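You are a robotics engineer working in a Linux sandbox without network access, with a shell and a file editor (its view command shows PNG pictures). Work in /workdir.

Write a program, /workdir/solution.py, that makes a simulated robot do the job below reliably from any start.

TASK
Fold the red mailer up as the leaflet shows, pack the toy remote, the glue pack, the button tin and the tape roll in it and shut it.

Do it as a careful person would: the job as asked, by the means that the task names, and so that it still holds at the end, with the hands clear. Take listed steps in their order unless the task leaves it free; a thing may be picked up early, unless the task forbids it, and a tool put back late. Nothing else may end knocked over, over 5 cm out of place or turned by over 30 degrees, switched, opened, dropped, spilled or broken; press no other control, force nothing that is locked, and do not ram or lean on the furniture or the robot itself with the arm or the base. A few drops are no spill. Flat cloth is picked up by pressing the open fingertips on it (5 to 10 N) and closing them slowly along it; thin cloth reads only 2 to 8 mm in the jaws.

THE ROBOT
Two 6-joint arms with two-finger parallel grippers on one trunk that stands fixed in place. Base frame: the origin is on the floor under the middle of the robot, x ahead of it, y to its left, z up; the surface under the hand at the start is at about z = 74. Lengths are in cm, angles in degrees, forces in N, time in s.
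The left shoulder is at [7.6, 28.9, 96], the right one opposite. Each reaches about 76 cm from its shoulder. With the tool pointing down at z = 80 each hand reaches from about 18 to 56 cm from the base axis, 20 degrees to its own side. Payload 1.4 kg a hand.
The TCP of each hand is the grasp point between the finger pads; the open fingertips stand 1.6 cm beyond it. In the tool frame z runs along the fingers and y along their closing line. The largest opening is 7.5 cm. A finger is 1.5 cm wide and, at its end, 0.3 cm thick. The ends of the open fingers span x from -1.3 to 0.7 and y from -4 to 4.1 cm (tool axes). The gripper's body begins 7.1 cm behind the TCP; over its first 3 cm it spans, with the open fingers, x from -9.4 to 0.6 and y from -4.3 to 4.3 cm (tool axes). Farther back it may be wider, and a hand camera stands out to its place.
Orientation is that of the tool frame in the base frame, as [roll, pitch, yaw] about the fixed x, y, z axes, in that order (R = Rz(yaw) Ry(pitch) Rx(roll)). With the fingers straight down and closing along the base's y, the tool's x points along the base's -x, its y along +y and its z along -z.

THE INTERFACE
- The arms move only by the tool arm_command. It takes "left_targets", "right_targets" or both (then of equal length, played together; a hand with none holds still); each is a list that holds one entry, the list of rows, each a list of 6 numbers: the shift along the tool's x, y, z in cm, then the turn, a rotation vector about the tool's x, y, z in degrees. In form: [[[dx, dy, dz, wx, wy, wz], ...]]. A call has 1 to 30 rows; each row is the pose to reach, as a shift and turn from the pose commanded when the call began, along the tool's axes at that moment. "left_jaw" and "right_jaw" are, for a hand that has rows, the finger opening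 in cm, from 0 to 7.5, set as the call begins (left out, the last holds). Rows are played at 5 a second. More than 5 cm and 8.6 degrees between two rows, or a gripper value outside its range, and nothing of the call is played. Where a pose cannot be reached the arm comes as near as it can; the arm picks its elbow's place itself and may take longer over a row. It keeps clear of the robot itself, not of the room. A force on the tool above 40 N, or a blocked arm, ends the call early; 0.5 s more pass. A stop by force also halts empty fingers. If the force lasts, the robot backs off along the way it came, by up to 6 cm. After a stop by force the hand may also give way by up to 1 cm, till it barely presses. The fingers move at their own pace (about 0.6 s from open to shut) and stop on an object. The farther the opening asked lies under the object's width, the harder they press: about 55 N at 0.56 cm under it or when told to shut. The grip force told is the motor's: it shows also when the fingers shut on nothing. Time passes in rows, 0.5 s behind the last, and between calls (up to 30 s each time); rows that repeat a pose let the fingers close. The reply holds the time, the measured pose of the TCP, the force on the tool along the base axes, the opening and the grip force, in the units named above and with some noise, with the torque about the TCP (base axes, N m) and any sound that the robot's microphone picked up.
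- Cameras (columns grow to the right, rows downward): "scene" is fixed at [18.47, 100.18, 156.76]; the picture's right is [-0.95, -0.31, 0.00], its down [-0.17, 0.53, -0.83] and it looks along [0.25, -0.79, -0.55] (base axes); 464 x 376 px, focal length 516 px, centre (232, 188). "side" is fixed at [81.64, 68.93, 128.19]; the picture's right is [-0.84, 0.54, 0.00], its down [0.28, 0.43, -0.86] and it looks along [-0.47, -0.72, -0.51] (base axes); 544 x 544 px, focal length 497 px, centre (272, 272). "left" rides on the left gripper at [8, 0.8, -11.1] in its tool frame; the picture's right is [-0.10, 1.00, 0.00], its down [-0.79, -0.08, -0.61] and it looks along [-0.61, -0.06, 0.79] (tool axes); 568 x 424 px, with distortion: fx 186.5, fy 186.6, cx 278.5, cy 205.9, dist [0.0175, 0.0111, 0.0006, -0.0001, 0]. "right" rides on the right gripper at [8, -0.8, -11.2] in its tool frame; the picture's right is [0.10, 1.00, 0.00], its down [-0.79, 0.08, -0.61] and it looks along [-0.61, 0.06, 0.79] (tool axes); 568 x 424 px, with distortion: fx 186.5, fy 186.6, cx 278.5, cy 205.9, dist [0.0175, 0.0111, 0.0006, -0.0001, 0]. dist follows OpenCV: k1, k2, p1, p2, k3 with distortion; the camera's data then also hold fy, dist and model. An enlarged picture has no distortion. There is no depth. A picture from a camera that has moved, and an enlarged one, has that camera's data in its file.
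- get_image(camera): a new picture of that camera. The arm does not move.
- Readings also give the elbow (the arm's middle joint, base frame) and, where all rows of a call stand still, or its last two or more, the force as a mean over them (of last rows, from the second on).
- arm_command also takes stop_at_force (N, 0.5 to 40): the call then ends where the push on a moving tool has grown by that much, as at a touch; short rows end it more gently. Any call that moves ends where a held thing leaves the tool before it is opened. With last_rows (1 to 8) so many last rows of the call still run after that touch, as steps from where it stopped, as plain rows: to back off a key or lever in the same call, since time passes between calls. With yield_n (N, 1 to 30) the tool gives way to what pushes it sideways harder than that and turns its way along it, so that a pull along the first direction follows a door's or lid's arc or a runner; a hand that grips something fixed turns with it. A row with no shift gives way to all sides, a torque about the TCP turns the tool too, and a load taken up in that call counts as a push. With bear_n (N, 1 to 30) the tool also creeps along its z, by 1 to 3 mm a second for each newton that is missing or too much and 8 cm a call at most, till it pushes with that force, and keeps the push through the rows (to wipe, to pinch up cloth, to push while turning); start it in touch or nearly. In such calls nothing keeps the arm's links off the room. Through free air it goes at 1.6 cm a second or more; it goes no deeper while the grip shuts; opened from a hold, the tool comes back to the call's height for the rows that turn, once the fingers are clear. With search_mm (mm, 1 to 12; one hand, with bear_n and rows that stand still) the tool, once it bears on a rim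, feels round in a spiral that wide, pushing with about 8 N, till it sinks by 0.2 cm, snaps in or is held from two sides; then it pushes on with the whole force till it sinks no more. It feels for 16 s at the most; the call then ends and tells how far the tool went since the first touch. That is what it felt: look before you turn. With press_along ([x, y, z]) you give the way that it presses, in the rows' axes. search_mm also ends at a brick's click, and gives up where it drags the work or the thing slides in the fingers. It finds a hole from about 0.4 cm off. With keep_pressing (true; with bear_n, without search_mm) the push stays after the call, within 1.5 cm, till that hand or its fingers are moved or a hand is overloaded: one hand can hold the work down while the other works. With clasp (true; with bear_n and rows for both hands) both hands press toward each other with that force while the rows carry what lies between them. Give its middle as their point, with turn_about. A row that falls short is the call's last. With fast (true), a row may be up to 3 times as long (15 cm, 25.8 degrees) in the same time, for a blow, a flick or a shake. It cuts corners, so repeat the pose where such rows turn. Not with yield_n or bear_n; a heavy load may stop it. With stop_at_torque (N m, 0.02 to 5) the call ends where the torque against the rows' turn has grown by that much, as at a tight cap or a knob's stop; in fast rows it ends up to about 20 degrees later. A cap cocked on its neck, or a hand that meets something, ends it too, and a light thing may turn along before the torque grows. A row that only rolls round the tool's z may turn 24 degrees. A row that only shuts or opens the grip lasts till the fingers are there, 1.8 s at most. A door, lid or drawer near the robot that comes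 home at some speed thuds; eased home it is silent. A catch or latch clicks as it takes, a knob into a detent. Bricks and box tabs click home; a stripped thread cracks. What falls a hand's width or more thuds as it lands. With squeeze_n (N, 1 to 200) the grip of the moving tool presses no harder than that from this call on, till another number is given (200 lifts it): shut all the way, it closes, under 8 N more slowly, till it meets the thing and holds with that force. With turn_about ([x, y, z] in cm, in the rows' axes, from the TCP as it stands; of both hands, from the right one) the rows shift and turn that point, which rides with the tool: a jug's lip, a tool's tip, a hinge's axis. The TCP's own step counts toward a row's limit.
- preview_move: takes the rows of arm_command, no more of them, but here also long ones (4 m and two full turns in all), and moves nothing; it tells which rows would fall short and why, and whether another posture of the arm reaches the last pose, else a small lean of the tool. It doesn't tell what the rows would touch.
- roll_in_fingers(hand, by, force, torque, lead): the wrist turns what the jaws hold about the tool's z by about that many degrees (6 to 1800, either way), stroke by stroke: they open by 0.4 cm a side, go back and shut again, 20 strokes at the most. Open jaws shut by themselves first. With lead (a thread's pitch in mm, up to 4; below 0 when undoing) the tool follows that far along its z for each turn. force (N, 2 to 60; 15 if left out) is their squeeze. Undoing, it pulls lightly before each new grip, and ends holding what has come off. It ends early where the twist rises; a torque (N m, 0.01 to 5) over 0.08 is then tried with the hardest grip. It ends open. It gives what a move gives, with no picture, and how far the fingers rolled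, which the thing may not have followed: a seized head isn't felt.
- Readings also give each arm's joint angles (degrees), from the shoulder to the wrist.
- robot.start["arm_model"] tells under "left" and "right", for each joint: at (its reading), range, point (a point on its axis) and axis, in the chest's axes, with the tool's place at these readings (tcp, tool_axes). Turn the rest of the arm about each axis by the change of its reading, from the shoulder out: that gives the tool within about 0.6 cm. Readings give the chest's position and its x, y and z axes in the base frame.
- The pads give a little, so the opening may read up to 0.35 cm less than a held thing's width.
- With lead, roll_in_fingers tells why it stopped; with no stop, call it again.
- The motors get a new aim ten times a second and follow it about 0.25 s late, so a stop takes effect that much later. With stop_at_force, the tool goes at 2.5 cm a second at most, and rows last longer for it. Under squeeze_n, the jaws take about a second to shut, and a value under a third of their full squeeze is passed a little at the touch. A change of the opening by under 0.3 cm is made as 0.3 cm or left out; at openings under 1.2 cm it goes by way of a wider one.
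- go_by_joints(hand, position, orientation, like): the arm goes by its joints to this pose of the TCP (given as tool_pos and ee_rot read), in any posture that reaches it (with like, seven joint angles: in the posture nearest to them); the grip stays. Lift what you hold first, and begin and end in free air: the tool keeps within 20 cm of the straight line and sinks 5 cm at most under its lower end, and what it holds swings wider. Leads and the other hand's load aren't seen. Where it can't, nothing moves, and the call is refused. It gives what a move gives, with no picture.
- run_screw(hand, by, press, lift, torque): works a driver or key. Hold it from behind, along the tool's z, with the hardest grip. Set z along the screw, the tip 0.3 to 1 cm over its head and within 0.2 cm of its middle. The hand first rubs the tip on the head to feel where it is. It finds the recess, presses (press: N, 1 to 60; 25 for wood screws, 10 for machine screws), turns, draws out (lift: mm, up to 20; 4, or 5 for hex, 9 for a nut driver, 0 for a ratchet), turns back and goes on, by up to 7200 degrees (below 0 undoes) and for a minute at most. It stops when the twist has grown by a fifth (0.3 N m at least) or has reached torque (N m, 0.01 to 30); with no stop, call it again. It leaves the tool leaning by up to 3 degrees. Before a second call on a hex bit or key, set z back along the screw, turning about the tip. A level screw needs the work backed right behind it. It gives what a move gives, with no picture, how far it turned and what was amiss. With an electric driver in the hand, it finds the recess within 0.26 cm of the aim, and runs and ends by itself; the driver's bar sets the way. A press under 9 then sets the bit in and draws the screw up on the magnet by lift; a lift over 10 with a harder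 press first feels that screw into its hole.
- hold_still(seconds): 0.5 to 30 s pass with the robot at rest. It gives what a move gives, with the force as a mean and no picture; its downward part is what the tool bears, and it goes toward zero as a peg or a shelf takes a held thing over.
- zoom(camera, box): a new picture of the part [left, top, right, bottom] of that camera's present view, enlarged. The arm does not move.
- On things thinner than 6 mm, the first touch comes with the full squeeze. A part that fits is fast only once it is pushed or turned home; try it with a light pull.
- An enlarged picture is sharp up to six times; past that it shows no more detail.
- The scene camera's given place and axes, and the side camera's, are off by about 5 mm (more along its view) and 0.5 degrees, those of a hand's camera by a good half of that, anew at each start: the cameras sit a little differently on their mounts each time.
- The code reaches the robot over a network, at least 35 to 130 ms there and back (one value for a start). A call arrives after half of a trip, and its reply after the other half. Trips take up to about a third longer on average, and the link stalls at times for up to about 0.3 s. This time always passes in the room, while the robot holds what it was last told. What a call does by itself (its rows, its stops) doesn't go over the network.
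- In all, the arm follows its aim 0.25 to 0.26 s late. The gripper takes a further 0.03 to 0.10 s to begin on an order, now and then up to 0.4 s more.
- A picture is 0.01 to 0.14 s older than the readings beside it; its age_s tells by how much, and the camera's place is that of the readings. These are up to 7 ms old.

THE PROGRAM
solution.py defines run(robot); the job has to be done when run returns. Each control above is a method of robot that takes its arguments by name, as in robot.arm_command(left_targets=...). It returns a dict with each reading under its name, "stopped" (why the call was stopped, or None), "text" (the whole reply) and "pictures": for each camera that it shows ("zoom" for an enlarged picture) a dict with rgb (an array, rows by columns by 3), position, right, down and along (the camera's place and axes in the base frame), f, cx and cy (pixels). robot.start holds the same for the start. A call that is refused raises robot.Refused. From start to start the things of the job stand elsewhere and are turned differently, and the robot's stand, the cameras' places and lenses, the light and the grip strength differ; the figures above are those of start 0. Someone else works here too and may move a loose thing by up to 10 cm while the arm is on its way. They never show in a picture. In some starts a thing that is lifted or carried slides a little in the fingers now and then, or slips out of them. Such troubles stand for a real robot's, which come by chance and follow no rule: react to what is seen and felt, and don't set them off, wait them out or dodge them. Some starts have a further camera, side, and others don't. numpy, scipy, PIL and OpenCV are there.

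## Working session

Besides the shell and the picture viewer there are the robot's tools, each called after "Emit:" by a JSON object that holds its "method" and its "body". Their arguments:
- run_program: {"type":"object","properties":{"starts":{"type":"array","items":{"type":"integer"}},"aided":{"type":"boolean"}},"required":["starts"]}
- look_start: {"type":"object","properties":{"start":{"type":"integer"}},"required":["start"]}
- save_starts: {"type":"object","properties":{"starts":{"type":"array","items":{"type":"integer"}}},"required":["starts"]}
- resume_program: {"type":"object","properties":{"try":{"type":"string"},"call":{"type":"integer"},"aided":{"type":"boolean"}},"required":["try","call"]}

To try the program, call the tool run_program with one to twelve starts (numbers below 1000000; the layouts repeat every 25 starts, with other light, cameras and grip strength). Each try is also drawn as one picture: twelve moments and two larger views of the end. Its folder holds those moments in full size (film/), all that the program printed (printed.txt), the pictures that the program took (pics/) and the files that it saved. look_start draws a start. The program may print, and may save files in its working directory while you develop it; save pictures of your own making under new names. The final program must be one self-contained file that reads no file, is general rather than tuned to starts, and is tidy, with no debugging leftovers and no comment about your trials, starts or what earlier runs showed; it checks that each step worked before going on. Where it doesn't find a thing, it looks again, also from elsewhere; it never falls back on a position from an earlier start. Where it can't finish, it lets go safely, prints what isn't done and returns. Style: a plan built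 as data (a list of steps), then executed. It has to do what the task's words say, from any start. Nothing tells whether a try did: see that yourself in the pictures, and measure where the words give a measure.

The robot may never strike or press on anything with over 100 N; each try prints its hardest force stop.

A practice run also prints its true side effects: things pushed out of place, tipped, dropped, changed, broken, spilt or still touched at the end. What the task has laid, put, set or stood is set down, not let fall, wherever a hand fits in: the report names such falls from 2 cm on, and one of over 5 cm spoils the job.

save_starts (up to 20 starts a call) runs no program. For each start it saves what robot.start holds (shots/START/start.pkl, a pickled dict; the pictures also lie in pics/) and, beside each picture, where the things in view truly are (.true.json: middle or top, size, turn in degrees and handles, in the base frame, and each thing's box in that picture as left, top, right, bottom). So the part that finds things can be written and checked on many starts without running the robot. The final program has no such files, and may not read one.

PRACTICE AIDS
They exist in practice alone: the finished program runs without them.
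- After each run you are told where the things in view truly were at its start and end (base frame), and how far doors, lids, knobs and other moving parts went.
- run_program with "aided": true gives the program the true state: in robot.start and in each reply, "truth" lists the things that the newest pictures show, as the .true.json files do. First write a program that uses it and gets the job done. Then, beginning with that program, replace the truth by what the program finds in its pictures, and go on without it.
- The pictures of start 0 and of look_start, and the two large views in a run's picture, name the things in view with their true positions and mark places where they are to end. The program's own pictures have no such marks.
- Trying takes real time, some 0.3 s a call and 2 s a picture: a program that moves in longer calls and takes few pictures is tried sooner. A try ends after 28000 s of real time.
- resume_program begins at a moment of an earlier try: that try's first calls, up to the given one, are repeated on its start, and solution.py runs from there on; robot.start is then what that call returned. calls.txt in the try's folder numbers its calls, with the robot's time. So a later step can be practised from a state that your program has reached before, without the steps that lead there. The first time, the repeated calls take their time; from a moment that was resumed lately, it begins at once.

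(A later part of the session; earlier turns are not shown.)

```bash
cd /workdir; cat src/a_geo.py src/b_box.py src/c_arm.py
```

```text
import cmath
import contextlib
import math
import re

import cv2
import numpy as np
from scipy.optimize import least_squares
from scipy.spatial.transform import Rotation

TABLE = 74.0
SIDES = ('left', 'right')
X, Y, Z = np.eye(3)


# ---------------------------------------------------------------- geometry

def unit(v):
    v = np.asarray(v, float)
    return v / math.sqrt(v @ v)


def sin(degrees):
    return math.sin(math.radians(degrees))


def cos(degrees):
    return math.cos(math.radians(degrees))


def wrap(degrees, period=360):
    return (degrees + period / 2) % period - period / 2


def ramp(values, zero, one):
    return np.clip((values - zero) / (one - zero), 0, 1)


def rot(axis, degrees):
    return cv2.Rodrigues(unit(axis) * math.radians(degrees))[0]


def rotvec(R):
    return np.degrees(Rotation.from_matrix(R).as_rotvec())


def pose(p, R=None):
    T = np.eye(4)
    T[:3, 3] = p
    if R is not None:
        T[:3, :3] = R
    return T


def about(point, axis, degrees):
    """The turn about a line."""
    R = rot(axis, degrees)
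    return pose(point - R @ point, R)


def nudge(x):
    """The pose of a shift and a rotation vector in degrees."""
    return pose(x[:3], cv2.Rodrigues(np.radians(np.asarray(x[3:6], float)))[0])


def inv(T):
    return pose(-T[:3, :3].T @ T[:3, 3], T[:3, :3].T)


def at(T, p):
    return np.asarray(p, float) @ T[:3, :3].T + T[:3, 3]


def aim(z, x):
    """The orientation with this z axis and its x axis nearest to x."""
    z = unit(z)
    x = unit(np.asarray(x, float) - z * np.dot(z, x))
    return np.column_stack([x, np.cross(z, x), z])


def blend(A, B, s):
    turn = np.radians(rotvec(A[:3, :3].T @ B[:3, :3]))
    return pose(A[:3, 3] + s * (B[:3, 3] - A[:3, 3]), A[:3, :3] @ cv2.Rodrigues(s * turn)[0])


def gap(A, B):
    """Distance and angle between two poses."""
    cosine = (np.trace(A[:3, :3].T @ B[:3, :3]) - 1) / 2
    return np.linalg.norm(A[:3, 3] - B[:3, 3]), math.degrees(math.acos(min(1, max(-1, cosine))))


def near(A, B, distance, angle):
    return all(np.less(gap(A, B), (distance, angle)))


def squared(columns):
    """The rotation matrix nearest to three rounded axes."""
    u, _, v = np.linalg.svd(np.column_stack(columns))
    return u @ v


def on_table(x, y, yaw):
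    return pose([x, y, TABLE], rot(Z, yaw))


def heading(T):
    return math.degrees(math.atan2(T[1, 0], T[0, 0]))


# ---------------------------------------------------------------- the mailer
# Mailer frame: the origin lies under the middle of the floor, x points to the right side wall, y to the lid.

CARD = 0.3
RANGES = {'floor': (0, 30), 'front': (-3, 95), 'back': (-3, 95), 'lid': (-45, 92), 'tuck': (-20, 116)}
# name: (parent, a point of the crease, the crease's axis, outline of the right half or of the right-hand flap)
MIDDLE_PANELS = {
    'floor': (None, (0, 5.4), -X, [(10.8, -5.4), (10.8, 5.4)]),
    'front': ('floor', (0, -5.4), -X, [(0, -10.1), (0.55, -10.25), (0.92, -10.6), (1.06, -11.15), (10.5, -11.15), (10.5, -5.4)]),
    'back': ('floor', (0, 5.4), X, [(10.5, 5.4), (10.5, 11.2)]),
    'lid': ('back', (0, 11.2), X, [(9.68, 11.2), (9.68, 21.67)]),
    'tuck': ('lid', (0, 21.67), X, [(9.2, 21.67), (9.2, 24.7), (8.95, 25.7), (8.2, 26.48), (7.2, 26.75)]),
}
FLAPS = {
    'front ear': ('front', (10.5, 0), -Y, [(10.5, -5.55), (10.5, -11), (12.9, -10.8), (15.35, -9.4), (15.35, -5.95), (15.05, -5.55)]),
    'back ear': ('back', (10.5, 0), -Y, [(10.5, 11), (10.5, 5.55), (15.05, 5.55), (15.35, 5.95), (15.35, 9.4), (12.9, 10.8)]),
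    'outer': ('floor', (10.8, 0), -Y, [(10.8, 5.5), (10.8, -5.5), (16.63, -5.5), (16.63, 5.5)]),
    'top': ('outer', (16.63, 0), -Y, [(16.63, 5.13), (16.63, -5.13), (17.3, -5.1), (17.3, 5.1)]),
    'inner': ('top', (17.3, 0), -Y, [(17.3, 5.1), (17.3, -5.1), (22.7, -4.8), (22.7, 4.8)]),
    'wing': ('lid', (9.65, 0), -Y, [(9.68, 20.85), (9.68, 11.35), (10.6, 11.5), (11.6, 12.1), (12.6, 13.05), (13.6, 14.35),
                                   (14.5, 15.8), (14.5, 19.2)]),
}


def build_panels():
    """All panels as name: (parent, crease point, crease axis, anticlockwise outline), parents first."""
    panels = {}
    for name, (parent, point, axis, half) in MIDDLE_PANELS.items():
        outline = half + [(-u, v) for u, v in half[::-1] if u]
        panels[name] = (parent, np.array([*point, CARD / 2]), axis, np.array(outline, float))
    for side, s in (('left', -1), ('right', 1)):
        for name, (parent, point, axis, outline) in FLAPS.items():
            parent = parent if parent in MIDDLE_PANELS else f'{side} {parent}'
            panels[f'{side} {name}'] = (parent, np.array([s * point[0], 0, CARD / 2]), s * axis, np.array(outline)[::s] * (s, 1))
    return panels


PANELS = build_panels()


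def panel_poses(place, angles):
    """For each panel the pose that carries it from the flat blank to where it is folded to."""
    poses = {}
    for name, (parent, point, axis, _) in PANELS.items():
        base, angle = poses.get(parent, place), angles.get(name, 0)
        poses[name] = base @ about(point, axis, angle) if angle else base
    return poses


# ---------------------------------------------------------------- the arms

JOINTS = [0, 1, 3, 4, 5, 6]
PLAY = np.array([0.39, 0.36, 0.25, 0.55, 0.6, 0.65])          # degrees that friction holds a free joint back by
DRAG = np.array([0.1, 0.11, 0.12, 0.3, 1.0, 0.7])             # and more for each N m that its motor gives
SAG = np.array([0, -0.015, -0.035, -0.1, -0.25, 0])           # degrees it trails by for each N m of the arm's weight
LEAD = np.array([0, 0, 0, 0.45, 0.45, 0.45])                  # rows by which a joint follows later than the shoulder
GIVE = np.degrees(1 / np.array([80, 80, 80, 10, 10, 10.]))     # degrees a joint gives for each N m
FLEX = 0.1 * GIVE                                             # the give that the readings do not show
TIP = np.array([0, 0, 1.6])                                   # between the fingertips, tool frame
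FREE = np.zeros(6)                                            # a push: force (N) and moment about TIP (N cm), base axes
USUAL_ERRORS = np.r_[np.zeros(6), 0, 0.09, 0, 0.7, 1.2, 0, np.zeros(12)]


class Failed(Exception):
    """A step did not work."""


def need(condition, complaint):
    if not condition:
        raise Failed(complaint)


def read_pose(reply, side):
    return pose(reply[side + '_tool_pos'], Rotation.from_euler('xyz', reply[side + '_ee_rot'], degrees=True).as_matrix())


def camera_pose(picture):
    return pose(picture['position'], squared([picture['right'], picture['down'], picture['along']]))


class Linkage:
    """Forward and inverse kinematics of one arm, from the model that the robot gives."""

    def __init__(self, start, side):
        model, chest = start['arm_model'][side], np.array(start['chest position'])
        self.q0 = np.array(model['at'])[JOINTS]
        self.range = np.array(model['range'])[JOINTS]
        self.point = np.array(model['point'])[JOINTS] + chest
        self.axis = np.array([unit(model['axis'][i]) for i in JOINTS])
        self.tool = pose(np.array(model['tcp']) + chest, squared(model['tool_axes']))
        wrist = self.point[5] + self.axis[5] * (self.axis[5] @ (self.point[4] - self.point[5]))
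        self.wrist = at(inv(self.tool), wrist)
        self.roll = self.tool[:3, :3].T @ self.axis[5]
        self.normal = self.axis[1] * np.sign(self.axis[1] @ np.cross(Z, self.point[1] - self.point[0]))
        out = np.cross(self.normal, Z)
        self.azimuth = math.atan2(out[1], out[0])
        plane = [complex((p - self.point[0]) @ out, p[2]) for p in (*self.point[1:4], wrist)]
        self.shoulder, self.links = plane[0], np.diff(plane)
        self.hand = cmath.phase(complex(self.axis[5] @ out, self.axis[5][2]))
        self.swing = math.acos(self.axis[5] @ self.normal)
        self.signs = np.sign([self.axis[0][2], *(self.axis[1:4] @ self.normal), -np.cross(self.axis[4], self.axis[5]) @ self.normal])

    def forward(self, q):
        """The tool's pose, and a point and the direction of each joint's axis."""
        R, shift, points, axes = np.eye(3), np.zeros(3), [], []
        for axis, point, angle in zip(self.axis, self.point, np.radians(q - self.q0)):
            points.append(R @ point + shift)
            axes.append(R @ axis)
            R = R @ cv2.Rodrigues(axis * angle)[0]
            shift = points[-1] - R @ point
        return pose(shift, R) @ self.tool, np.array(points), np.array(axes)

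    def inverse(self, T):
        """Joint angles for a pose, and the margin (degrees) to the nearest limit, below zero if out of reach."""
        wrist, roll = at(T, self.wrist) - self.point[0] * (1, 1, 0), T[:3, :3] @ self.roll
        azimuth = math.atan2(wrist[1], wrist[0])
        c, s = math.cos(azimuth), math.sin(azimuth)
        pitch = self.hand - cmath.phase(complex(roll[0] * c + roll[1] * s, roll[2]))
        upper, fore, last = self.links
        span = complex(wrist[0] * c + wrist[1] * s, wrist[2]) - last * cmath.exp(-1j * pitch) - self.shoulder
        cosine = (abs(span) ** 2 - abs(upper) ** 2 - abs(fore) ** 2) / (2 * abs(upper) * abs(fore))
        elbow = cmath.phase(fore / upper) + math.acos(min(0.985, max(-1, cosine)))
        lift = cmath.phase((upper + fore * cmath.exp(-1j * elbow)) / span)
        swing = math.acos(min(1, max(-1, roll[1] * c - roll[0] * s))) - self.swing
        turns = np.array([azimuth - self.azimuth, lift, elbow, pitch - lift - elbow, swing])
        R = cv2.Rodrigues(Z * turns[0])[0] @ cv2.Rodrigues(self.normal * pitch)[0]
        R = R @ cv2.Rodrigues(self.axis[4] * self.signs[4] * swing)[0]
        rest = R.T @ T[:3, :3] @ self.tool[:3, :3].T
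        spin = math.atan2(np.array([rest[2, 1] - rest[1, 2], rest[0, 2] - rest[2, 0], rest[1, 0] - rest[0, 1]]) @ self.axis[5],
                          np.trace(rest) - 1)
        q = wrap(self.q0 + np.degrees(np.append(turns * self.signs, spin)))
        return q, min(np.min(q - self.range[:, 0]), np.min(self.range[:, 1] - q), 100 * (0.985 - cosine))

    def halfway(self, A, B):
        """The pose between two others, turned the way round that the joints allow."""
        turned = self.forward((self.inverse(A)[0] + self.inverse(B)[0]) / 2)[0]
        return pose((A + B)[:3, 3] / 2, turned[:3, :3])


def joint_torques(points, axes, where, force):
    """Torque (N m) on each joint from a force at a place."""
    arm = where - points
    return (axes[:, 0] * (arm[:, 1] * force[2] - arm[:, 2] * force[1]) + axes[:, 1] * (arm[:, 2] * force[0] - arm[:, 0] * force[2])
            + axes[:, 2] * (arm[:, 0] * force[1] - arm[:, 1] * force[0])) / 100


def weight_torques(T, points, axes):
    """Torque on each joint from the arm's own weight."""
    masses = (((points[1] + points[2]) / 2, 1.2, 1), ((points[2] + points[3]) / 2, 0.9, 2), (points[4], 0.8, 3),
              (at(T, [-4.4, 0, -9]), 0.7, 5))
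    return sum(joint_torques(points, axes, centre, -9.8 * mass * Z) * (np.arange(6) <= last) for centre, mass, last in masses)


def body_room(T):
    """How far the hand's body, camera and wrist stay from the robot's trunk, and from the posts under its shoulders."""
    corners = [(10, 1.9, -13.4), (10, 1.9, -10.6), (0.8, 3.6, -8.2), (-9.2, 3.6, -8.2), (-4.4, 0, -19.7)]
    x, y, z = at(T, np.concatenate([corners, np.multiply(corners, (1, -1, 1))])).T
    return np.maximum(x - 16.8, z - 86.3).min(), np.hypot(x - 6, abs(y) - 30).min() - 5.5


class Arm(Linkage):
    """One arm: its readings, what it was last told, and how its true pose departs from the readings."""

    def __init__(self, start, side):
        super().__init__(start, side)
        self.side, self.sign = side, 1 if side == 'right' else -1
        self.errors = USUAL_ERRORS                            # joint offsets, joint flex, camera mount, arm mount
        self.read_in(start)
        self.mount = inv(self.read) @ camera_pose(start['pictures'][side])
        self.heading, self.play, self.told = np.zeros(6), 2 * PLAY, self.read
        self.goal, self.push, self.planned = self.now(), FREE, self.q

    def read_in(self, reply):
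        self.q = np.array(reply[self.side + '_joint angles'])[JOINTS]
        self.read = read_pose(reply, self.side)
        self.width = reply[self.side + '_gripper_width']

    def true_pose(self, q, errors, load=0):
        """Where the tool is at these joint readings, under a load given as joint torques."""
        bent = q + errors[:6] + errors[6:12] * weight_torques(*self.forward(q)) + FLEX * load
        middle = pose([42, 0, TABLE])
        return middle @ nudge(errors[18:]) @ inv(middle) @ self.forward(bent)[0]

    def load(self):
        """Torque on each joint from what the tool touches, as far as it exceeds the joint's friction."""
        lag = self.inverse(self.read)[0] - self.inverse(self.told)[0]
        return (lag - np.clip(lag, -self.play, self.play)) / GIVE

    def now(self):
        return self.true_pose(self.q, self.errors, self.load()) @ inv(self.forward(self.q)[0]) @ self.read

    def solve(self, goal, push=FREE):
        """Joint readings at which the tool is truly at goal while it pushes, the torques of that push, and the margin."""
        q, margin = self.inverse(goal)
        for _ in range(2):
            T, points, axes = self.forward(q)
            torques = joint_torques(points, axes, at(T, TIP), push[:3]) + axes @ push[3:] / 100
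            q, margin = self.inverse(T @ inv(self.true_pose(q, self.errors, -torques)) @ goal)
        return q, torques, margin

    def reaches(self, goal, margin=1):
        q, _, spare = self.solve(goal)
        return spare > margin and min(body_room(self.forward(q)[0])) > 0.8

    def orders(self, aims):
        """The poses to tell for a run of aims, with the slow wrist joints led ahead."""
        aimed, q = np.array(aims).transpose(1, 0, 2)
        aimed = aimed + LEAD * np.diff(q, axis=0, append=q[-1:])
        poses = [self.forward(row)[0] for row in np.clip(aimed, self.range[:, 0] + 2.5, self.range[:, 1] - 2.5)]
        return [pose(max(0, 0.5 - body_room(T)[0]) * unit(X + Z) * 1.4) @ T for T in poses]


class Rig:
    """Moves the arms to true poses, making up for friction, sag and the give of the joints."""

    def __init__(self, robot):
        self.robot = robot
        self.arms = {side: Arm(robot.start, side) for side in SIDES}
        self.clicks, self.astray = 0, set()                   # clicks heard, and the arms whose last move was cut short

    def call(self, name, **arguments):
        reply = getattr(self.robot, name)(**arguments)
        if 'left_tool_pos' in reply:
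            for arm in self.arms.values():
                arm.read_in(reply)
        self.clicks += reply['text'].count('click')
        return reply

    def wait(self, seconds):
        if self.call('hold_still', seconds=seconds)['stopped']:
            self.cut_short(SIDES)

    def cut_short(self, sides):
        for arm in map(self.arms.get, sides):
            arm.told = arm.read
            arm.goal, arm.push, arm.planned = arm.now(), FREE, arm.q
        self.astray.update(sides)
        raise Failed('an arm was stopped')

    def rejoin(self, side):
        """After a move that was cut short, sends the arm to where it is, so that its commanded pose is known again."""
        arm = self.arms[side]
        if side in self.astray:
            T = arm.read
            self.call('go_by_joints', hand=side, position=T[:3, 3].tolist(), like=np.insert(arm.q, 2, 0).tolist(),
                      orientation=Rotation.from_matrix(T[:3, :3]).as_euler('xyz', degrees=True).tolist())
            arm.told, arm.goal = T, arm.now()
            self.astray.remove(side)

    def move(self, paths, jaws=None, step=3.0, turn=7.0, hold=0, **options):
        """Plays paths {side: [pose or (pose, push)]} together and eases into their ends."""
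        legs = {}
        for side, path in paths.items():
            arm, path = self.arms[side], path if isinstance(path, list) else [path]
            legs[side] = [(arm.goal, arm.push)] + [p if isinstance(p, tuple) else (p, FREE) for p in path]
            if not arm.push.any():
                arm.planned = arm.q
        count = max(map(len, legs.values()))
        legs = {side: path + path[-1:] * (count - len(path)) for side, path in legs.items()}
        rows = {side: [] for side in paths}
        for i in range(count - 1):
            sizes = np.array([(*gap(path[i][0], path[i + 1][0]), np.linalg.norm((path[i][1] - path[i + 1][1])[:3]))
                              for path in legs.values()])
            parts = max(1, math.ceil((sizes / (step, turn, 5)).max() - 1e-6))
            shares = list(np.arange(1, parts + 1) / parts)
            if i == count - 2 and (sizes[:, :2] / parts > (0.7, 2.5)).any():
                shares[-1:] = 1 - 0.4 / parts, 1 - 0.1 / parts, 1
            for side, path in legs.items():
                (A, a), (B, b) = path[i:i + 2]
                rows[side] += [self.row(self.arms[side], blend(A, B, s), a + s * (b - a)) for s in shares]
        for side, width in (jaws or {}).items():
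            options[side + '_jaw'] = float(width)
        self.play({side: self.arms[side].orders(aims + aims[-1:] * hold) for side, aims in rows.items()}, options)

    def row(self, arm, goal, push):
        """The joint readings to aim at so that the arm comes to goal and pushes there, and those it will then have."""
        q, torques, arm.margin = arm.solve(goal, push)
        arm.heading = np.clip(arm.heading + (q - arm.planned) / 0.15, -1, 1)
        weight = weight_torques(*arm.forward(q))
        arm.goal, arm.push, arm.planned, arm.play = goal, push, q, PLAY + DRAG * abs(torques - weight)
        return q + GIVE * torques + arm.play * arm.heading + SAG * weight, q

    def play(self, poses, options):
        rows = {side: [self.arms[side].told] for side in poses}
        for targets in zip(*poses.values()):
            sizes = [gap(done[-1], target) for done, target in zip(rows.values(), targets)]
            parts = max(1, math.ceil((np.array(sizes) / (4.8, 8.4)).max()))
            for done, target in zip(rows.values(), targets):
                done += [blend(done[-1], target, s) for s in np.arange(1, parts + 1) / parts]
        count = len(next(iter(rows.values())))
        for first in range(1, count, 30):
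            arguments = dict(options)
            for side, path in rows.items():
                arm = self.arms[side]
                shifts = [inv(arm.told) @ T for T in path[first:first + 30]]
                arguments[side + '_targets'] = [[[*D[:3, 3].tolist(), *rotvec(D[:3, :3]).tolist()] for D in shifts]]
                arm.told = path[first:first + 30][-1]
            reply = self.call('arm_command', **arguments)
            short = 'out of reach' in reply['text']
            if reply['stopped'] and 'left the tool' in reply['text'] and not short:
                row = min(first + int(re.search(r'row (\d+)', reply['text'])[1]) - 1, count - 1)
                rest = {side: rows[side][row:] if side in rows else [arm.told] * (count - row) for side, arm in self.arms.items()}
                for arm in self.arms.values():
                    arm.told = arm.read
                return self.play(rest, options)
            if reply['stopped'] or short:
                self.cut_short(SIDES if reply['stopped'] else rows)
```

```bash
cd /workdir; cat src/d_eye.py src/e_job.py src/g_goods.py
```

```text
# ---------------------------------------------------------------- seeing the mailer

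def trace_rim(step=0.6):
    """Points along the outlines of all panels, the panel of each, and whether it lies clear of the corners."""
    points, owners, straight = [], [], []
    for owner, (_, _, _, outline) in enumerate(PANELS.values()):
        for a, b in zip(outline, np.roll(outline, -1, 0)):
            count = max(1, round(np.linalg.norm(b - a) / step))
            points += [a + (b - a) * i / count for i in range(count)]
            owners += [owner] * count
            straight += [i > 0 for i in range(count)]
    return np.array(points), np.array(owners), np.array(straight)


RIM, OWNER, STRAIGHT = trace_rim()
PANEL_STARTS = np.flatnonzero(np.diff(OWNER)) + 1


def rim_points(place, angles, eye):
    """The outline points of a mailer, on those faces of its panels that are turned to the eye."""
    T = np.array(list(panel_poses(place, angles).values()))[OWNER]
    lift = CARD * (((eye - T[:, :3, 3]) * T[:, :3, 2]).sum(1) > 0)
    return T[:, :3, 3] + T[:, :3, 0] * RIM[:, :1] + T[:, :3, 1] * RIM[:, 1:] + T[:, :3, 2] * lift[:, None]


def sample(image, pixels, outside=0):
    """Values of an image at an array of pixel positions with two or three axes."""
    grid = np.clip(pixels - 0.5, -9, 9999).astype(np.float32).reshape(len(pixels), -1, 2)
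    values = cv2.remap(image, grid[..., 0], grid[..., 1], cv2.INTER_LINEAR, borderValue=outside)
    return values.reshape(pixels.shape[:-1] + image.shape[2:])


class View:
    """A picture freed of its distortion, the place of its camera, and where it shows red card."""

    def __init__(self, camera, picture, place):
        self.camera, self.place, rgb = camera, place, picture['rgb']
        self.focal, self.centre = np.array([picture['f'], picture.get('fy', picture['f'])]), np.array([picture['cx'], picture['cy']])
        if np.any(picture.get('dist', 0)):
            lens = np.eye(3)
            lens[[0, 1], [0, 1]], lens[:2, 2] = self.focal, self.centre - 0.5
            rgb = cv2.undistort(rgb, lens, np.asarray(picture['dist'], float))
        self.colour = cv2.GaussianBlur(rgb.astype(np.float32), (0, 0), 0.7)
        red, green, blue = self.colour.transpose(2, 0, 1)
        self.redness = red - 2 * green + blue
        self.card = ramp(np.minimum(self.redness, 1.3 * (red - blue)) / (red + 15), 0.17, 0.37)
        brightest = self.colour.max(2)
        tinted = (brightest - self.colour.min(2)) / (brightest + 15)
        robot = np.maximum(ramp(brightest / np.percentile(brightest, 80) + tinted, 0.82, 0.62), (camera == 'scene') * ramp(tinted, 0.24, 0.14))
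        self.clear = ((1 - robot) * (1 - self.card)).astype(np.float32)
        self.evidence = cv2.resize(self.card - self.clear, None, fx=0.5, fy=0.5, interpolation=cv2.INTER_AREA)

    def project(self, points, place=None):
        """Pixel positions of points, and the size (cm) of a pixel there."""
        seen = at(inv(self.place if place is None else place), points)
        depth = np.maximum(seen[..., 2], 1)
        return self.centre + self.focal * seen[..., :2] / depth[..., None], depth / self.focal[0]

    def on_plane(self, pixels, height):
        """The points of a level plane that these pixels show."""
        rays = np.insert((np.asarray(pixels) - self.centre) / self.focal, 2, 1, -1) @ self.place[:3, :3].T
        return self.place[:3, 3] + rays * (height - self.place[2, 3]) / np.minimum(rays[..., 2:], -0.02)

    def silhouette(self, pixels, scale=1):
        mask = np.zeros((self.card if scale == 1 else self.evidence).shape, np.uint8)
        for outline in np.split(np.round((pixels * scale - 0.5) * 8).astype(np.int32), PANEL_STARTS):
            cv2.fillPoly(mask, [outline], 1, shift=3)
        return mask

    def overlap(self, points, place=None):
        """The area (cm2) of red card that a mailer would cover in the picture, less that of other things."""
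        pixels, sizes = self.project(points, place)
        return cv2.sumElems(self.evidence * self.silhouette(pixels, 0.5))[0] * 4 * self.project(points.mean(0))[1] ** 2

    def edges(self, points, place, reach):
        """The outline points on the silhouette that have an edge of card within reach (cm); also how many could have one."""
        pixels, sizes = self.project(points, place)
        along = np.roll(pixels, -1, 0) - np.roll(pixels, 1, 0)
        along[PANEL_STARTS - 1], along[-1] = (pixels - np.roll(pixels, 1, 0))[PANEL_STARTS - 1], pixels[-1] - pixels[-2]
        normals = along[:, ::-1] * (1, -1) / (np.linalg.norm(along, axis=1)[:, None] + 1e-9)
        mask = self.silhouette(pixels).astype(np.float32)
        outward = sample(mask, pixels - 3 * normals, np.nan) - sample(mask, pixels + 3 * normals, np.nan)
        index = np.flatnonzero(STRAIGHT & (abs(outward) > 0.9) & (sizes * self.focal[0] > 4))
        if not len(index):
            return index, np.zeros((0, 2)), np.zeros((0, 2)), index
        pixels, normals = pixels[index], normals[index] * np.sign(outward[index, None])
        span = math.ceil(np.clip(reach / np.median(sizes[index]), 2, 25))
        offsets = np.arange(-span - 3, span + 3.1, 0.5)
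        line = pixels[:, None] + offsets[:, None] * normals[:, None]
        redness, card, clear = (sample(image, line) for image in (self.redness, self.card, self.clear))
        fall = redness[:, 4:-8] - redness[:, 8:-4]
        score = fall * (card[:, :-12] > 0.6) * (clear[:, 12:] > 0.5) * np.exp(-0.5 * (offsets[6:-6] / span) ** 2)
        rows, best = np.arange(len(index)), np.clip(score.argmax(1), 1, score.shape[1] - 2)
        before, peak, after = (fall[rows, best + k] for k in (-1, 0, 1))
        offset = offsets[best + 6] + 0.25 * np.clip((before - after) / np.minimum(before - 2 * peak + after, -1e-3), -2, 2)
        found = score[rows, best] > 6
        unhidden = np.minimum(*(card + clear)[:, [2 * span, 2 * span + 12]].T) > 0.5
        return index[found], (pixels + offset[:, None] * normals)[found], normals[found], index[found | unhidden]

    def misfit(self, points, place, match):
        """How far (cm) the outline lies from the edges that were found for it."""
        index, targets, normals, _ = match
        pixels, sizes = self.project(points[index], place)
        return ((pixels - targets) * normals).sum(1) * sizes


def climb(score, x, steps, rounds=4):
    """Pattern search for the highest score, halving the steps in each round."""
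    x, best = np.array(x, float), score(x)
    for moves in np.diag(steps) / 2.0 ** np.arange(rounds)[:, None, None]:
        for _ in range(12):
            before = best
            for move in moves[moves.any(1)]:
                for trial in (x + move, x - move):
                    value = score(trial)
                    if value > best:
                        x, best = trial, value
                        break
            if best == before:
                break
    return x, best


def settle(views, scene, x, spread, reaches=(0.9, 0.5, 0.3)):
    """Fits x to the edges in the views; scene(x) gives for each view the outline points and the camera's place.

    Returns x, the edges' information about it, and the share of the unhidden outline that lies on an edge."""
    guess = np.array(x, float)
    for reach in reaches:
        matches = [view.edges(*seen, reach) for view, seen in zip(views, scene(x))]

        def misfits(x):
            return np.concatenate([view.misfit(*seen, match) for view, seen, match in zip(views, scene(x), matches)])

        fit = least_squares(lambda x: np.append(np.arcsinh(misfits(x) / (0.25 * reach)) / 2, (x - guess) / spread), x, max_nfev=6)
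        x = fit.x
    slopes = fit.jac[:-len(x)]
    return x, slopes.T @ slopes, (abs(misfits(x)) < 0.25).sum() / (sum(len(match[3]) for match in matches) + 10)


def shifted(place, x):
    return place @ pose([x[0], x[1], 0], rot(Z, x[2]))


def fit_mailer(views, place, angles, loose=(), unknown=(), rough=0.5):
    """Finds the mailer near a place, with the angles of its loose panels, of which the unknown ones may be far off.

    Also tells how well the outline agrees with the pictures."""
    free = [*unknown, *(name for name in loose if name not in unknown)]

    def shape(x):
        turned = {name: np.clip(angles.get(name, 0) + turn, *RANGES.get(name, (-20, 175))) for name, turn in zip(free, x[3:])}
        return shifted(place, x), {**angles, **turned}

    def scene(x):
        return [(rim_points(*shape(x), view.place[:3, 3]), None) for view in views]

    def score(x):
        points = rim_points(*shape(x), at(place, (0, 0, 99)))
        return sum(view.overlap(points) for view in views) - 0.05 * abs(x[3:]).sum()

    steps = [rough, rough, 3 * rough] + [16 * (name in unknown) for name in free]
    x, best = climb(score, np.zeros(len(steps)), steps, 3 if rough < 1 else 5)
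    for leap in np.eye(len(x))[3:3 + len(unknown)]:
        other = max((x + turn * leap for turn in range(-112, 49, 16)), key=score)
        if score(other) > best + 5:
            x, best = climb(score, other, steps, 3 if rough < 1 else 5)
    x, _, agreement = settle(views, scene, x, np.array([1, 1, 3] + [4] * len(free)))
    return *shape(x), agreement


def find_blank(views):
    """The rough place of the flat blank, wherever it lies on the table."""
    cell = 0.8
    xs, ys = np.arange(-15, 105, cell), np.arange(-75, 75, cell)
    ground = np.stack([*np.meshgrid(xs, ys, indexing='ij'), np.full((len(xs), len(ys)), TABLE + CARD)], -1)
    plan = sum(sample(view.card - view.clear, view.project(ground)[0]) for view in views)
    half, best = 40, (-np.inf,)
    for yaw in range(0, 360, 4):
        stencil = np.zeros((2 * half + 1, 2 * half + 1), np.float32)
        for outline in np.split(RIM @ rot(Z, yaw)[:2, :2].T, PANEL_STARTS):
            cv2.fillPoly(stencil, [np.round(outline[:, ::-1] / cell + half).astype(np.int32)], 1)
        scores = cv2.matchTemplate(plan, stencil, cv2.TM_CCORR)
        i, j = np.unravel_index(scores.argmax(), scores.shape)
        best = max(best, (scores[i, j], xs[i + half], ys[j + half], yaw))
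    return on_table(*best[1:])


def sight(view, blank):
    """The place of a camera as seen from the flat blank, the matrix that weighs departures from it, and the agreement."""
    points = rim_points(blank, {}, view.place[:3, 3])
    x, _ = climb(lambda x: view.overlap(points, view.place @ nudge(x)), np.zeros(6), [0, 0, 2, *[500 / view.focal[0]] * 2, 3])
    x, information, agreement = settle([view], lambda x: [(points, view.place @ nudge(x))], x, np.array([2, 2, 2, 3, 3, 3]), (1.4, 0.9, 0.5, 0.3))
    doubt = np.linalg.inv(information + 1e-6 * np.eye(6)) + np.diag([0.05, 0.05, 0.05, 0.15, 0.15, 0.15]) ** 2
    return inv(blank) @ view.place @ nudge(x), np.linalg.inv(np.linalg.cholesky(doubt)), agreement

# ---------------------------------------------------------------- the job's state

OTHER = {'left': 'right', 'right': 'left'}
CAMERAS = ('scene', *SIDES)


class Job(Rig):
    """The robot, and what it knows of the mailer, the table and the goods."""

    def __init__(self, robot):
        super().__init__(robot)
        self.scene_picture, self.scene_errors = robot.start['pictures']['scene'], np.zeros(6)
        self.place = self.home = on_table(39, 0, -90)         # the mailer's frame, and where it is best worked on
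        self.angles, self.loose = {}, set()                   # the folds, and those that are not fixed
        self.room = None                                      # how far each spot of the table is from anything else
        self.holder, self.grip = None, {}                     # the hand that holds the front wall, and where
        self.packed, self.carrier = {}, None                  # how far to the right the packed goods lie, and the hand that carries one
        self.refuted = []                                     # the places where a thing was thought to be and was not
        self.clicks_before = {}                               # the clicks heard before each side wall was begun
        self.settled = False                                  # whether the mailer has been brought to its place

    def target(self, side, point, spin=0, tilt=0, pitch=0, tip=TIP, push=(0, 0, 0), moment=(0, 0, 0)):
        """A hand's pose and push, given in the mailer's frame for the right hand and mirrored for the left.

        The hand points down with its camera to the front, is spun about itself, tilted outward and pitched to the front."""
        turn = rot(X, pitch) @ rot(Y, tilt) @ rot(Z, spin)
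        return self.aimed(side, point, turn @ -Z, turn @ -Y, tip, push, moment)

    def aimed(self, side, point, z, x, tip=TIP, push=(0, 0, 0), moment=(0, 0, 0)):
        """As target, with the tool's z and x axes given."""
        sign = self.arms[side].sign
        mirror, tip = np.array([sign, 1, 1]), np.multiply(tip, (1, sign, 1))
        R, force = aim(z * mirror, x * mirror), push * mirror
        moment = moment * mirror * sign + np.cross(R @ (tip - TIP), force)
        return self.place @ pose(point * mirror - R @ tip, R), np.append(self.place[:3, :3] @ force, self.place[:3, :3] @ moment)

    def parked(self, side):
        """Beside the mailer, with a good view of it."""
        return self.target(side, (24, -2, 14), 0, 15, 10)

    def park(self, *sides):
        self.move({side: self.parked(side) for side in sides})

    def view(self, camera, picture=None):
        picture = picture or self.call('get_image', camera=camera)['pictures'][camera]
        if camera == 'scene':
            return View(camera, picture, camera_pose(picture) @ nudge(self.scene_errors))
        arm = self.arms[camera]
        tool = camera_pose(picture) @ inv(arm.mount)
        return View(camera, picture, arm.now() @ inv(arm.read) @ tool @ nudge(arm.errors[12:18]) @ arm.mount)

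    def scene_view(self):
        """The scene camera's picture of the mailer and its surroundings, enlarged."""
        whole = self.view('scene', self.scene_picture)
        pixels, sizes = whole.project(rim_points(self.place, self.angles, whole.place[:3, 3]))
        margin, size = 8 / sizes.mean(), np.array(whole.card.shape[::-1])
        low, high = np.clip(pixels.min(0) - margin, 0, size - 40), np.clip(pixels.max(0) + margin, 40, size)
        picture = self.call('zoom', camera='scene', box=[int(value) for value in (*low, *high)])['pictures']['zoom']
        turn = camera_pose(self.scene_picture)
        return View('scene', picture, turn @ nudge(self.scene_errors) @ inv(turn) @ camera_pose(picture))

    def views(self):
        return [self.scene_view(), *map(self.view, SIDES)]

    def locate(self, *unknown):
        """Looks where the mailer is and how its loose panels stand; the unknown ones may have turned far."""
        self.loose |= set(unknown) & set(MIDDLE_PANELS) - {'floor'}
        views, fits = self.views(), []
        for rough in (0.5, 4):
            fits.append(fit_mailer(views, self.place, self.angles, sorted(self.loose), unknown, rough))
            place, angles, agreement = max(fits, key=lambda fit: fit[2])
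            if agreement > 0.6:
                break
        need(agreement > 0.45, 'the mailer is not seen as expected')
        self.place, self.angles = place, angles
        need(not self.settled or near(place, self.home, 4.5, 12), 'the mailer has been moved')

    def measure(self, name, bent):
        """The angle of a panel while the mailer is bent to about these angles."""
        return fit_mailer(self.views(), self.place, {**self.angles, **bent}, sorted(self.loose), [name])[1][name]

    def tell_apart(self, *shapes):
        """Looks which of these sets of angles the mailer has."""
        views = self.views()

        def likeness(angles):
            points = [rim_points(np.eye(4), angles, at(inv(self.place), view.place[:3, 3])) for view in views]
            return climb(lambda x: sum(view.overlap(at(shifted(self.place, x), rim)) for view, rim in zip(views, points)),
                         np.zeros(3), [0.8, 0.8, 2], 2)[1]

        self.angles = max(({**self.angles, **shape} for shape in shapes), key=likeness)


# ---------------------------------------------------------------- getting ready

LOOKOUTS = [((22, -2, 16), 0, 10, 15), ((14, 6, 8), 0, 32, 0), ((13, -7, 7), 0, 34, -6), ((13, -2, 9), -35, 8, 8),
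            ((12, 1, 12), 0, 12, 50), ((12, -4, 9), 40, 5, 20), ((11, -8, 8), 90, 38, 28), ((10, -3, 8), 90, 38, -18),
            ((10, 3, 17), 90, 26, 45), ((30, 2, 16), 45, 0, 20), ((24, -2, 14), 0, 15, 10)]
CELL = 0.5
GROUND = np.stack([*np.meshgrid(np.arange(10, 90, CELL), np.arange(-70, 70, CELL), indexing='ij'), np.full((160, 280), TABLE)], -1)


def calibrate(job, sightings):
    """Fits the blank's place and the errors of the arms and cameras to the sightings; returns their misfits."""
    arm_spread = np.r_[[2] * 6, 0.01, 0.05, 0.1, 0.5, 1, 0.01, [0.3] * 6, [0.15] * 3, [0.2] * 3]
    spread = np.r_[3, 3, 5, 0.5, 0.5, 0.9, 0.5, 0.5, 0.5, 0.4, 0.4, 0.4, 1, 1.5, 0.3, arm_spread, arm_spread]

    def unpack(z):
        shift, scene, trunk, *arms = np.split(z * spread, [3, 9, 15, 39])
        return shifted(job.place, shift), scene, {side: USUAL_ERRORS + own + np.r_[np.zeros(18), trunk] for side, own in zip(SIDES, arms)}

    def misfits(z):
        blank, scene, errors = unpack(z)
        for camera, given, q, seen, weights in sightings:
            if camera == 'scene':
                place = given @ nudge(scene)
            else:
                arm = job.arms[camera]
                place = arm.true_pose(q, errors[camera]) @ given @ nudge(errors[camera][12:18]) @ arm.mount
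            off = inv(blank @ seen) @ place
            yield weights @ np.append(off[:3, 3], rotvec(off[:3, :3]))

    z = least_squares(lambda z: np.concatenate([*misfits(z), z]), np.zeros(len(spread)), loss='soft_l1', f_scale=2, max_nfev=15).x
    sizes = [np.linalg.norm(misfit) for misfit in misfits(z)]
    job.place, job.scene_errors, errors = unpack(z)
    for side, arm in job.arms.items():
        arm.errors = errors[side]
        arm.goal = arm.now()
    return sizes


def map_room(job, views):
    """For each spot of the table, its distance from the table's edge and from all things but the blank."""
    wood, other = np.zeros((2, *GROUND.shape[:2]), np.float32)
    for view in views:
        pixels, sizes = view.project(GROUND)
        weight = sample(view.clear, pixels) * (sizes * view.focal[0] > 4) / np.maximum(sizes, 0.2)
        tint = np.diff(np.log(sample(view.colour, pixels) + 5), axis=2)
        usual = np.median(tint[(weight > 2) & (np.linalg.norm(GROUND - job.place[:3, 3], axis=2) < 28)], axis=0)
        like = np.linalg.norm(tint - usual, axis=2) < 0.16
        wood += weight * like
        other += weight * ~like
    free = (wood > np.maximum(other, 1)).astype(np.uint8)
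    cells = (rim_points(job.place, {}, 99 * Z)[:, 1::-1] - GROUND[0, 0, 1::-1]) / CELL
    for outline in np.split(np.round(cells).astype(np.int32), PANEL_STARTS):
        cv2.polylines(cv2.fillPoly(free, [outline], 1), [outline], True, 1, 3)
    x, y = GROUND[..., 0], GROUND[..., 1]
    votes = np.sign(wood - other) * (x < 42) * (abs(y) < 35)
    edge, slope = max(((edge, slope) for edge in np.arange(12, 42, CELL / 2) for slope in np.arange(-0.1, 0.101, 0.01)),
                      key=lambda line: votes[x > line[0] + line[1] * y].sum())
    job.room = cv2.distanceTransform(cv2.medianBlur(free, 5) * (x > edge + slope * y), cv2.DIST_L2, 5) * CELL


def room_at(job, points):
    return sample(job.room, (points[:, 1::-1] - GROUND[0, 0, 1::-1]) / CELL + 0.5)


def survey(job):
    """Looks at the flat blank from many sides, which shows both where it lies and where the hands truly are."""
    sightings, views = [], []
    for number, lookout in enumerate(LOOKOUTS):
        blank, job.place = job.place, on_table(39, 0, -90)
        job.move({side: job.target(side, *lookout) for side in SIDES}, dict.fromkeys(SIDES, 0), hold=1)
        pictures = {camera: job.call('get_image', camera=camera)['pictures'][camera] for camera in (SIDES if number else CAMERAS)}
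        seen = [job.view(camera, picture) for camera, picture in pictures.items()]
        job.place = blank if number else find_blank(seen)
        for view in seen:
            place, weights, agreement = sight(view, job.place)
            given, arm = camera_pose(pictures[view.camera]), job.arms.get(view.camera)
            if agreement > 0.7:
                given = inv(arm.forward(arm.q)[0]) @ given @ inv(arm.mount) if arm else given
                sightings.append((view.camera, given, arm and arm.q, place, weights))
                views.append((view, place))
        if number == 0:
            need(len(sightings) > 1, 'the blank is not found')
            calibrate(job, sightings)
    misfits = calibrate(job, sightings)
    need(len(sightings) > 1.5 * len(LOOKOUTS) and np.percentile(misfits, 85) < 6, 'the pictures of the blank disagree')
    for view, place in views:
        view.place = job.place @ place
    map_room(job, [view for view, _ in views])


def best_place(job):
    """The place, square before the robot, where both hands reach all of the blank and it has most room."""
    points = np.array([(u, v, 1.5) for u, v in RIM[::2] if v > -5.6] + [(s * 24, v, 1.5) for s in (-1, 1) for v in (-2, 0, 2)])

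    def cost(x, y, yaw):
        crowding = np.maximum(0, points[:, 2] - room_at(job, at(on_table(x, y, yaw), points)))
        return (x - 39) ** 2 + 0.2 * y ** 2 + 0.3 * (yaw + 91.5) ** 2 + 30 * crowding.max() ** 2 + (crowding ** 2).sum()

    places = [(x, y, yaw) for x in np.arange(37.5, 43, 0.5) for y in range(-6, 7) for yaw in (-94, -92, -90, -88)
              if abs(y) + 1.7 * abs(x - 39.2) < 6.6]
    return on_table(*min(places, key=lambda place: cost(*place)))


def square_up(job):
    """Slides the blank with a fingertip of each hand to where it is worked on."""
    job.home, job.settled, pull = best_place(job), False, 3.6
    job.locate()
    for _ in range(6):
        if near(job.place, job.home, 0.6, 2):
            break
        paths, slide, before = {}, job.home @ inv(job.place), job.place
        for side, arm in job.arms.items():
            v = np.clip(arm.sign * wrap(-90 - heading(job.place)) / 6, -4, 4)
            down, over = (job.target(side, (15, v, height), 0, 10, 5)[0] for height in (CARD, 5))
            way = at(slide @ down, TIP) - at(down, TIP)
            press, drag = np.r_[-7 * Z, 0, 0, 0], np.r_[-7 * Z + pull * unit(way), 0, 0, 0]
            paths[side] = [over, down, (down, press), (down, drag), (slide @ down, drag), (slide @ down, press), slide @ down, slide @ over]
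        job.move({side: path[0] for side, path in paths.items()}, dict.fromkeys(SIDES, 0))
        job.move({side: path[1:] for side, path in paths.items()}, step=1)
        job.place = job.home
        job.move({side: job.target(side, (17, 0, 11), 0, 12, 10) for side in SIDES})
        job.locate()
        start, end, goal = (at(place, [(-15, 0, 0), (15, 0, 0)]).ravel() for place in (before, job.place, job.home))
        pull = np.clip(pull + 0.6 * (goal - end) @ unit(goal - start), 1.5, 5.5)
    need(near(job.place, job.home, 1.5, 5), 'the blank does not slide')
    job.settled = True

# ---------------------------------------------------------------- seeing the goods
# A thing's pose is that of the middle of its underside, with x along its length.

SIZES = {'toy remote': (14, 4, 1.8), 'glue pack': (5.8, 2.6, 2), 'tape roll': (4.1, 4.1, 1.9), 'button tin': (3.9, 3.9, 2)}
MAT, CORE = 0.8, 2.3                                          # the thickness of a mat, the width of the tape roll's hole


def colours(job, view, name):
    """Where a picture has the colour of a thing (for the tape roll: of its hole), what may border on it, and that of a mat."""
    logs = np.log(view.colour + 10)
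    tints = np.stack([logs[..., 0] - logs[..., 1], logs[..., 2] - logs[..., 1], logs.max(2)], 2)
    table = sample(tints, view.project(GROUND[job.room > 1.5][::3, None])[0])[:, 0]
    wood = table[(abs(table[:, 0] - 0.27) < 0.25) & (abs(table[:, 1] + 0.45) < 0.3) & (table[:, 2] > 4.3)]
    red, blue, light = np.moveaxis(tints - (np.median(wood, 0) if len(wood) > 30 else (0.2, -0.3, 5.2)), 2, 0)
    plain = ramp(red, -0.48, -0.34) * ramp(red, 0.35, 0.2)
    own = {'toy remote': plain * ramp(1.2 * blue - light, 0.6, 0.8),
           'glue pack': ramp(red + 0.3 * blue, 0.04, 0.12) * ramp(red - blue, 0.25, 0.4) * ramp(blue, 0.15, 0),
           'button tin': ramp(blue, -0.25, -0.45) * ramp(red + 0.3 * blue, 0.08, 0),
           'tape roll': ramp(light - cv2.dilate(light.copy(), np.ones((25, 25))), -0.5, -0.9)}[name] * view.colour.any(2)
    border = (1 - own) * (plain * ramp(blue, -0.2, -0.05) if name == 'tape roll' else 1)
    sheen = {'button tin': plain * ramp(light, -0.2, 0), 'glue pack': ramp(red, 0.02, 0.1) * ramp(blue, 0.38, 0.3)}.get(name, 0)
    return np.maximum(own, 0.45 * sheen), border, ramp(red, -0.3, -0.4)


def outline(size, grown=0):
    """Points round a thing's underside."""
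    ways = np.array([(cos(angle), sin(angle), 0) for angle in range(10, 370, 20)])
    return (ways if size[0] == size[1] else np.sign(ways)) * (np.array(size) / 2 + grown)


def cover(view, name, thing, grown=0, sides=True):
    """The pixels that a thing covers, or its top alone (for the tape roll: the top of its hole)."""
    size, mask = SIZES[name], np.zeros(view.card.shape, np.uint8)
    rim = outline((CORE, CORE, 0) if name == 'tape roll' else size, grown)
    levels = (0, size[2]) if sides and name != 'tape roll' else size[2:]
    pixels = view.project(at(thing, np.concatenate([rim + level * Z for level in levels])))[0]
    return cv2.fillConvexPoly(mask, cv2.convexHull(np.round((np.clip(pixels, -2000, 2000) - 0.5) * 8).astype(np.int32)), 1, shift=3)


def fit_thing(view, name, guess, own, border, mat):
    """Shifts a thing in its own plane to fit the picture; returns how well it then does (0 to 1), and its pose.

    Its top must have its colour; its sides, which may lie in the shade, must only not have that of a mat."""
    area, of_all, of_top = cover(view, name, guess).sum() + 1, np.float32(own - mat * (1 - own)), np.float32(own - 1)

    def score(x):
        evidence = of_all * cover(view, name, shifted(guess, x)) + of_top * cover(view, name, shifted(guess, x), sides=False)
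        return cv2.sumElems(evidence)[0] / area - 0.01 * np.hypot(*x[:2])

    thing = shifted(guess, climb(score, np.zeros(3), [0.6, 0.6, 8 * (SIZES[name][0] != SIZES[name][1])])[0])
    inside, top = (cover(view, name, thing, -0.2, sides) > 0 for sides in (True, False))
    around = cover(view, name, thing, 0.7) > cover(view, name, thing, 0.25)
    whole = top.sum() > 15 and around.any() and not (inside[[0, -1]].any() or inside[:, [0, -1]].any())
    return whole and max(own[inside].mean(), own[top].mean()) * border[around].mean(), thing


def patches(view, name, own):
    """Rough poses for the patches of a thing's colour that are about its size."""
    length, width, height = (CORE, CORE, 2 * SIZES[name][2]) if name == 'tape roll' else SIZES[name]
    for contour in cv2.findContours((own > 0.5).astype(np.uint8), cv2.RETR_LIST, cv2.CHAIN_APPROX_SIMPLE)[0]:
        points = view.on_plane(contour[:, 0] + 0.5, TABLE + MAT + height / 2)[:, :2].astype(np.float32)
        (x, y), sides, yaw = cv2.minAreaRect(points)
        if 0.6 * length < max(sides) < length + 4.5 and 0.5 * width < min(sides) < width + 4 and 15 < x < 85 and abs(y) < 70:
            yield from (pose(MAT * Z) @ on_table(x, y, yaw + 90 * (sides[1] > sides[0]) + turn) for turn in (0, 90)[:1 + (4.5 < length < 7)])


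def in_tray(job, thing):
    return np.all(abs(at(inv(job.place), thing[:3, 3])[:2]) < (10.5, 5.4))


def credit(job, quality, thing):
    """How far a fit is believed: less on the bare table, and where a closer look has shown nothing."""
    bare = thing[2, 3] < TABLE + CARD / 2
    refuted = any(gap(thing, place)[0] < 6 for place in job.refuted)
    return quality * (0.75 if bare else 1) * (0.7 if refuted else 1)


def spot(job, view, name, guess=None):
    """The likeliest fit of a thing that lies on a mat, on the table or in the tray."""
    own, border, mat = colours(job, view, name)

    def fit(rough):
        thing = fit_thing(view, name, rough, own, border, mat)[1]
        on_mat = sample(mat, view.project(at(thing, outline(SIZES[name], 1.3)))[0]).mean() > 0.25
        ray = at(thing, SIZES[name][2] / 2 * Z) - view.place[:3, 3]
        drop = TABLE + (CARD if in_tray(job, thing) else MAT * on_mat) - thing[2, 3]
        return fit_thing(view, name, pose(ray * drop / ray[2]) @ thing, own, border, mat)

    fits = list(map(fit, patches(view, name, own)))
    if guess is None:
        return max(fits, key=lambda found: credit(job, *found), default=(0, np.eye(4)))
    return max(fits + [fit(guess)], key=lambda found: found[0] - 0.012 * gap(found[1], guess)[0])
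```

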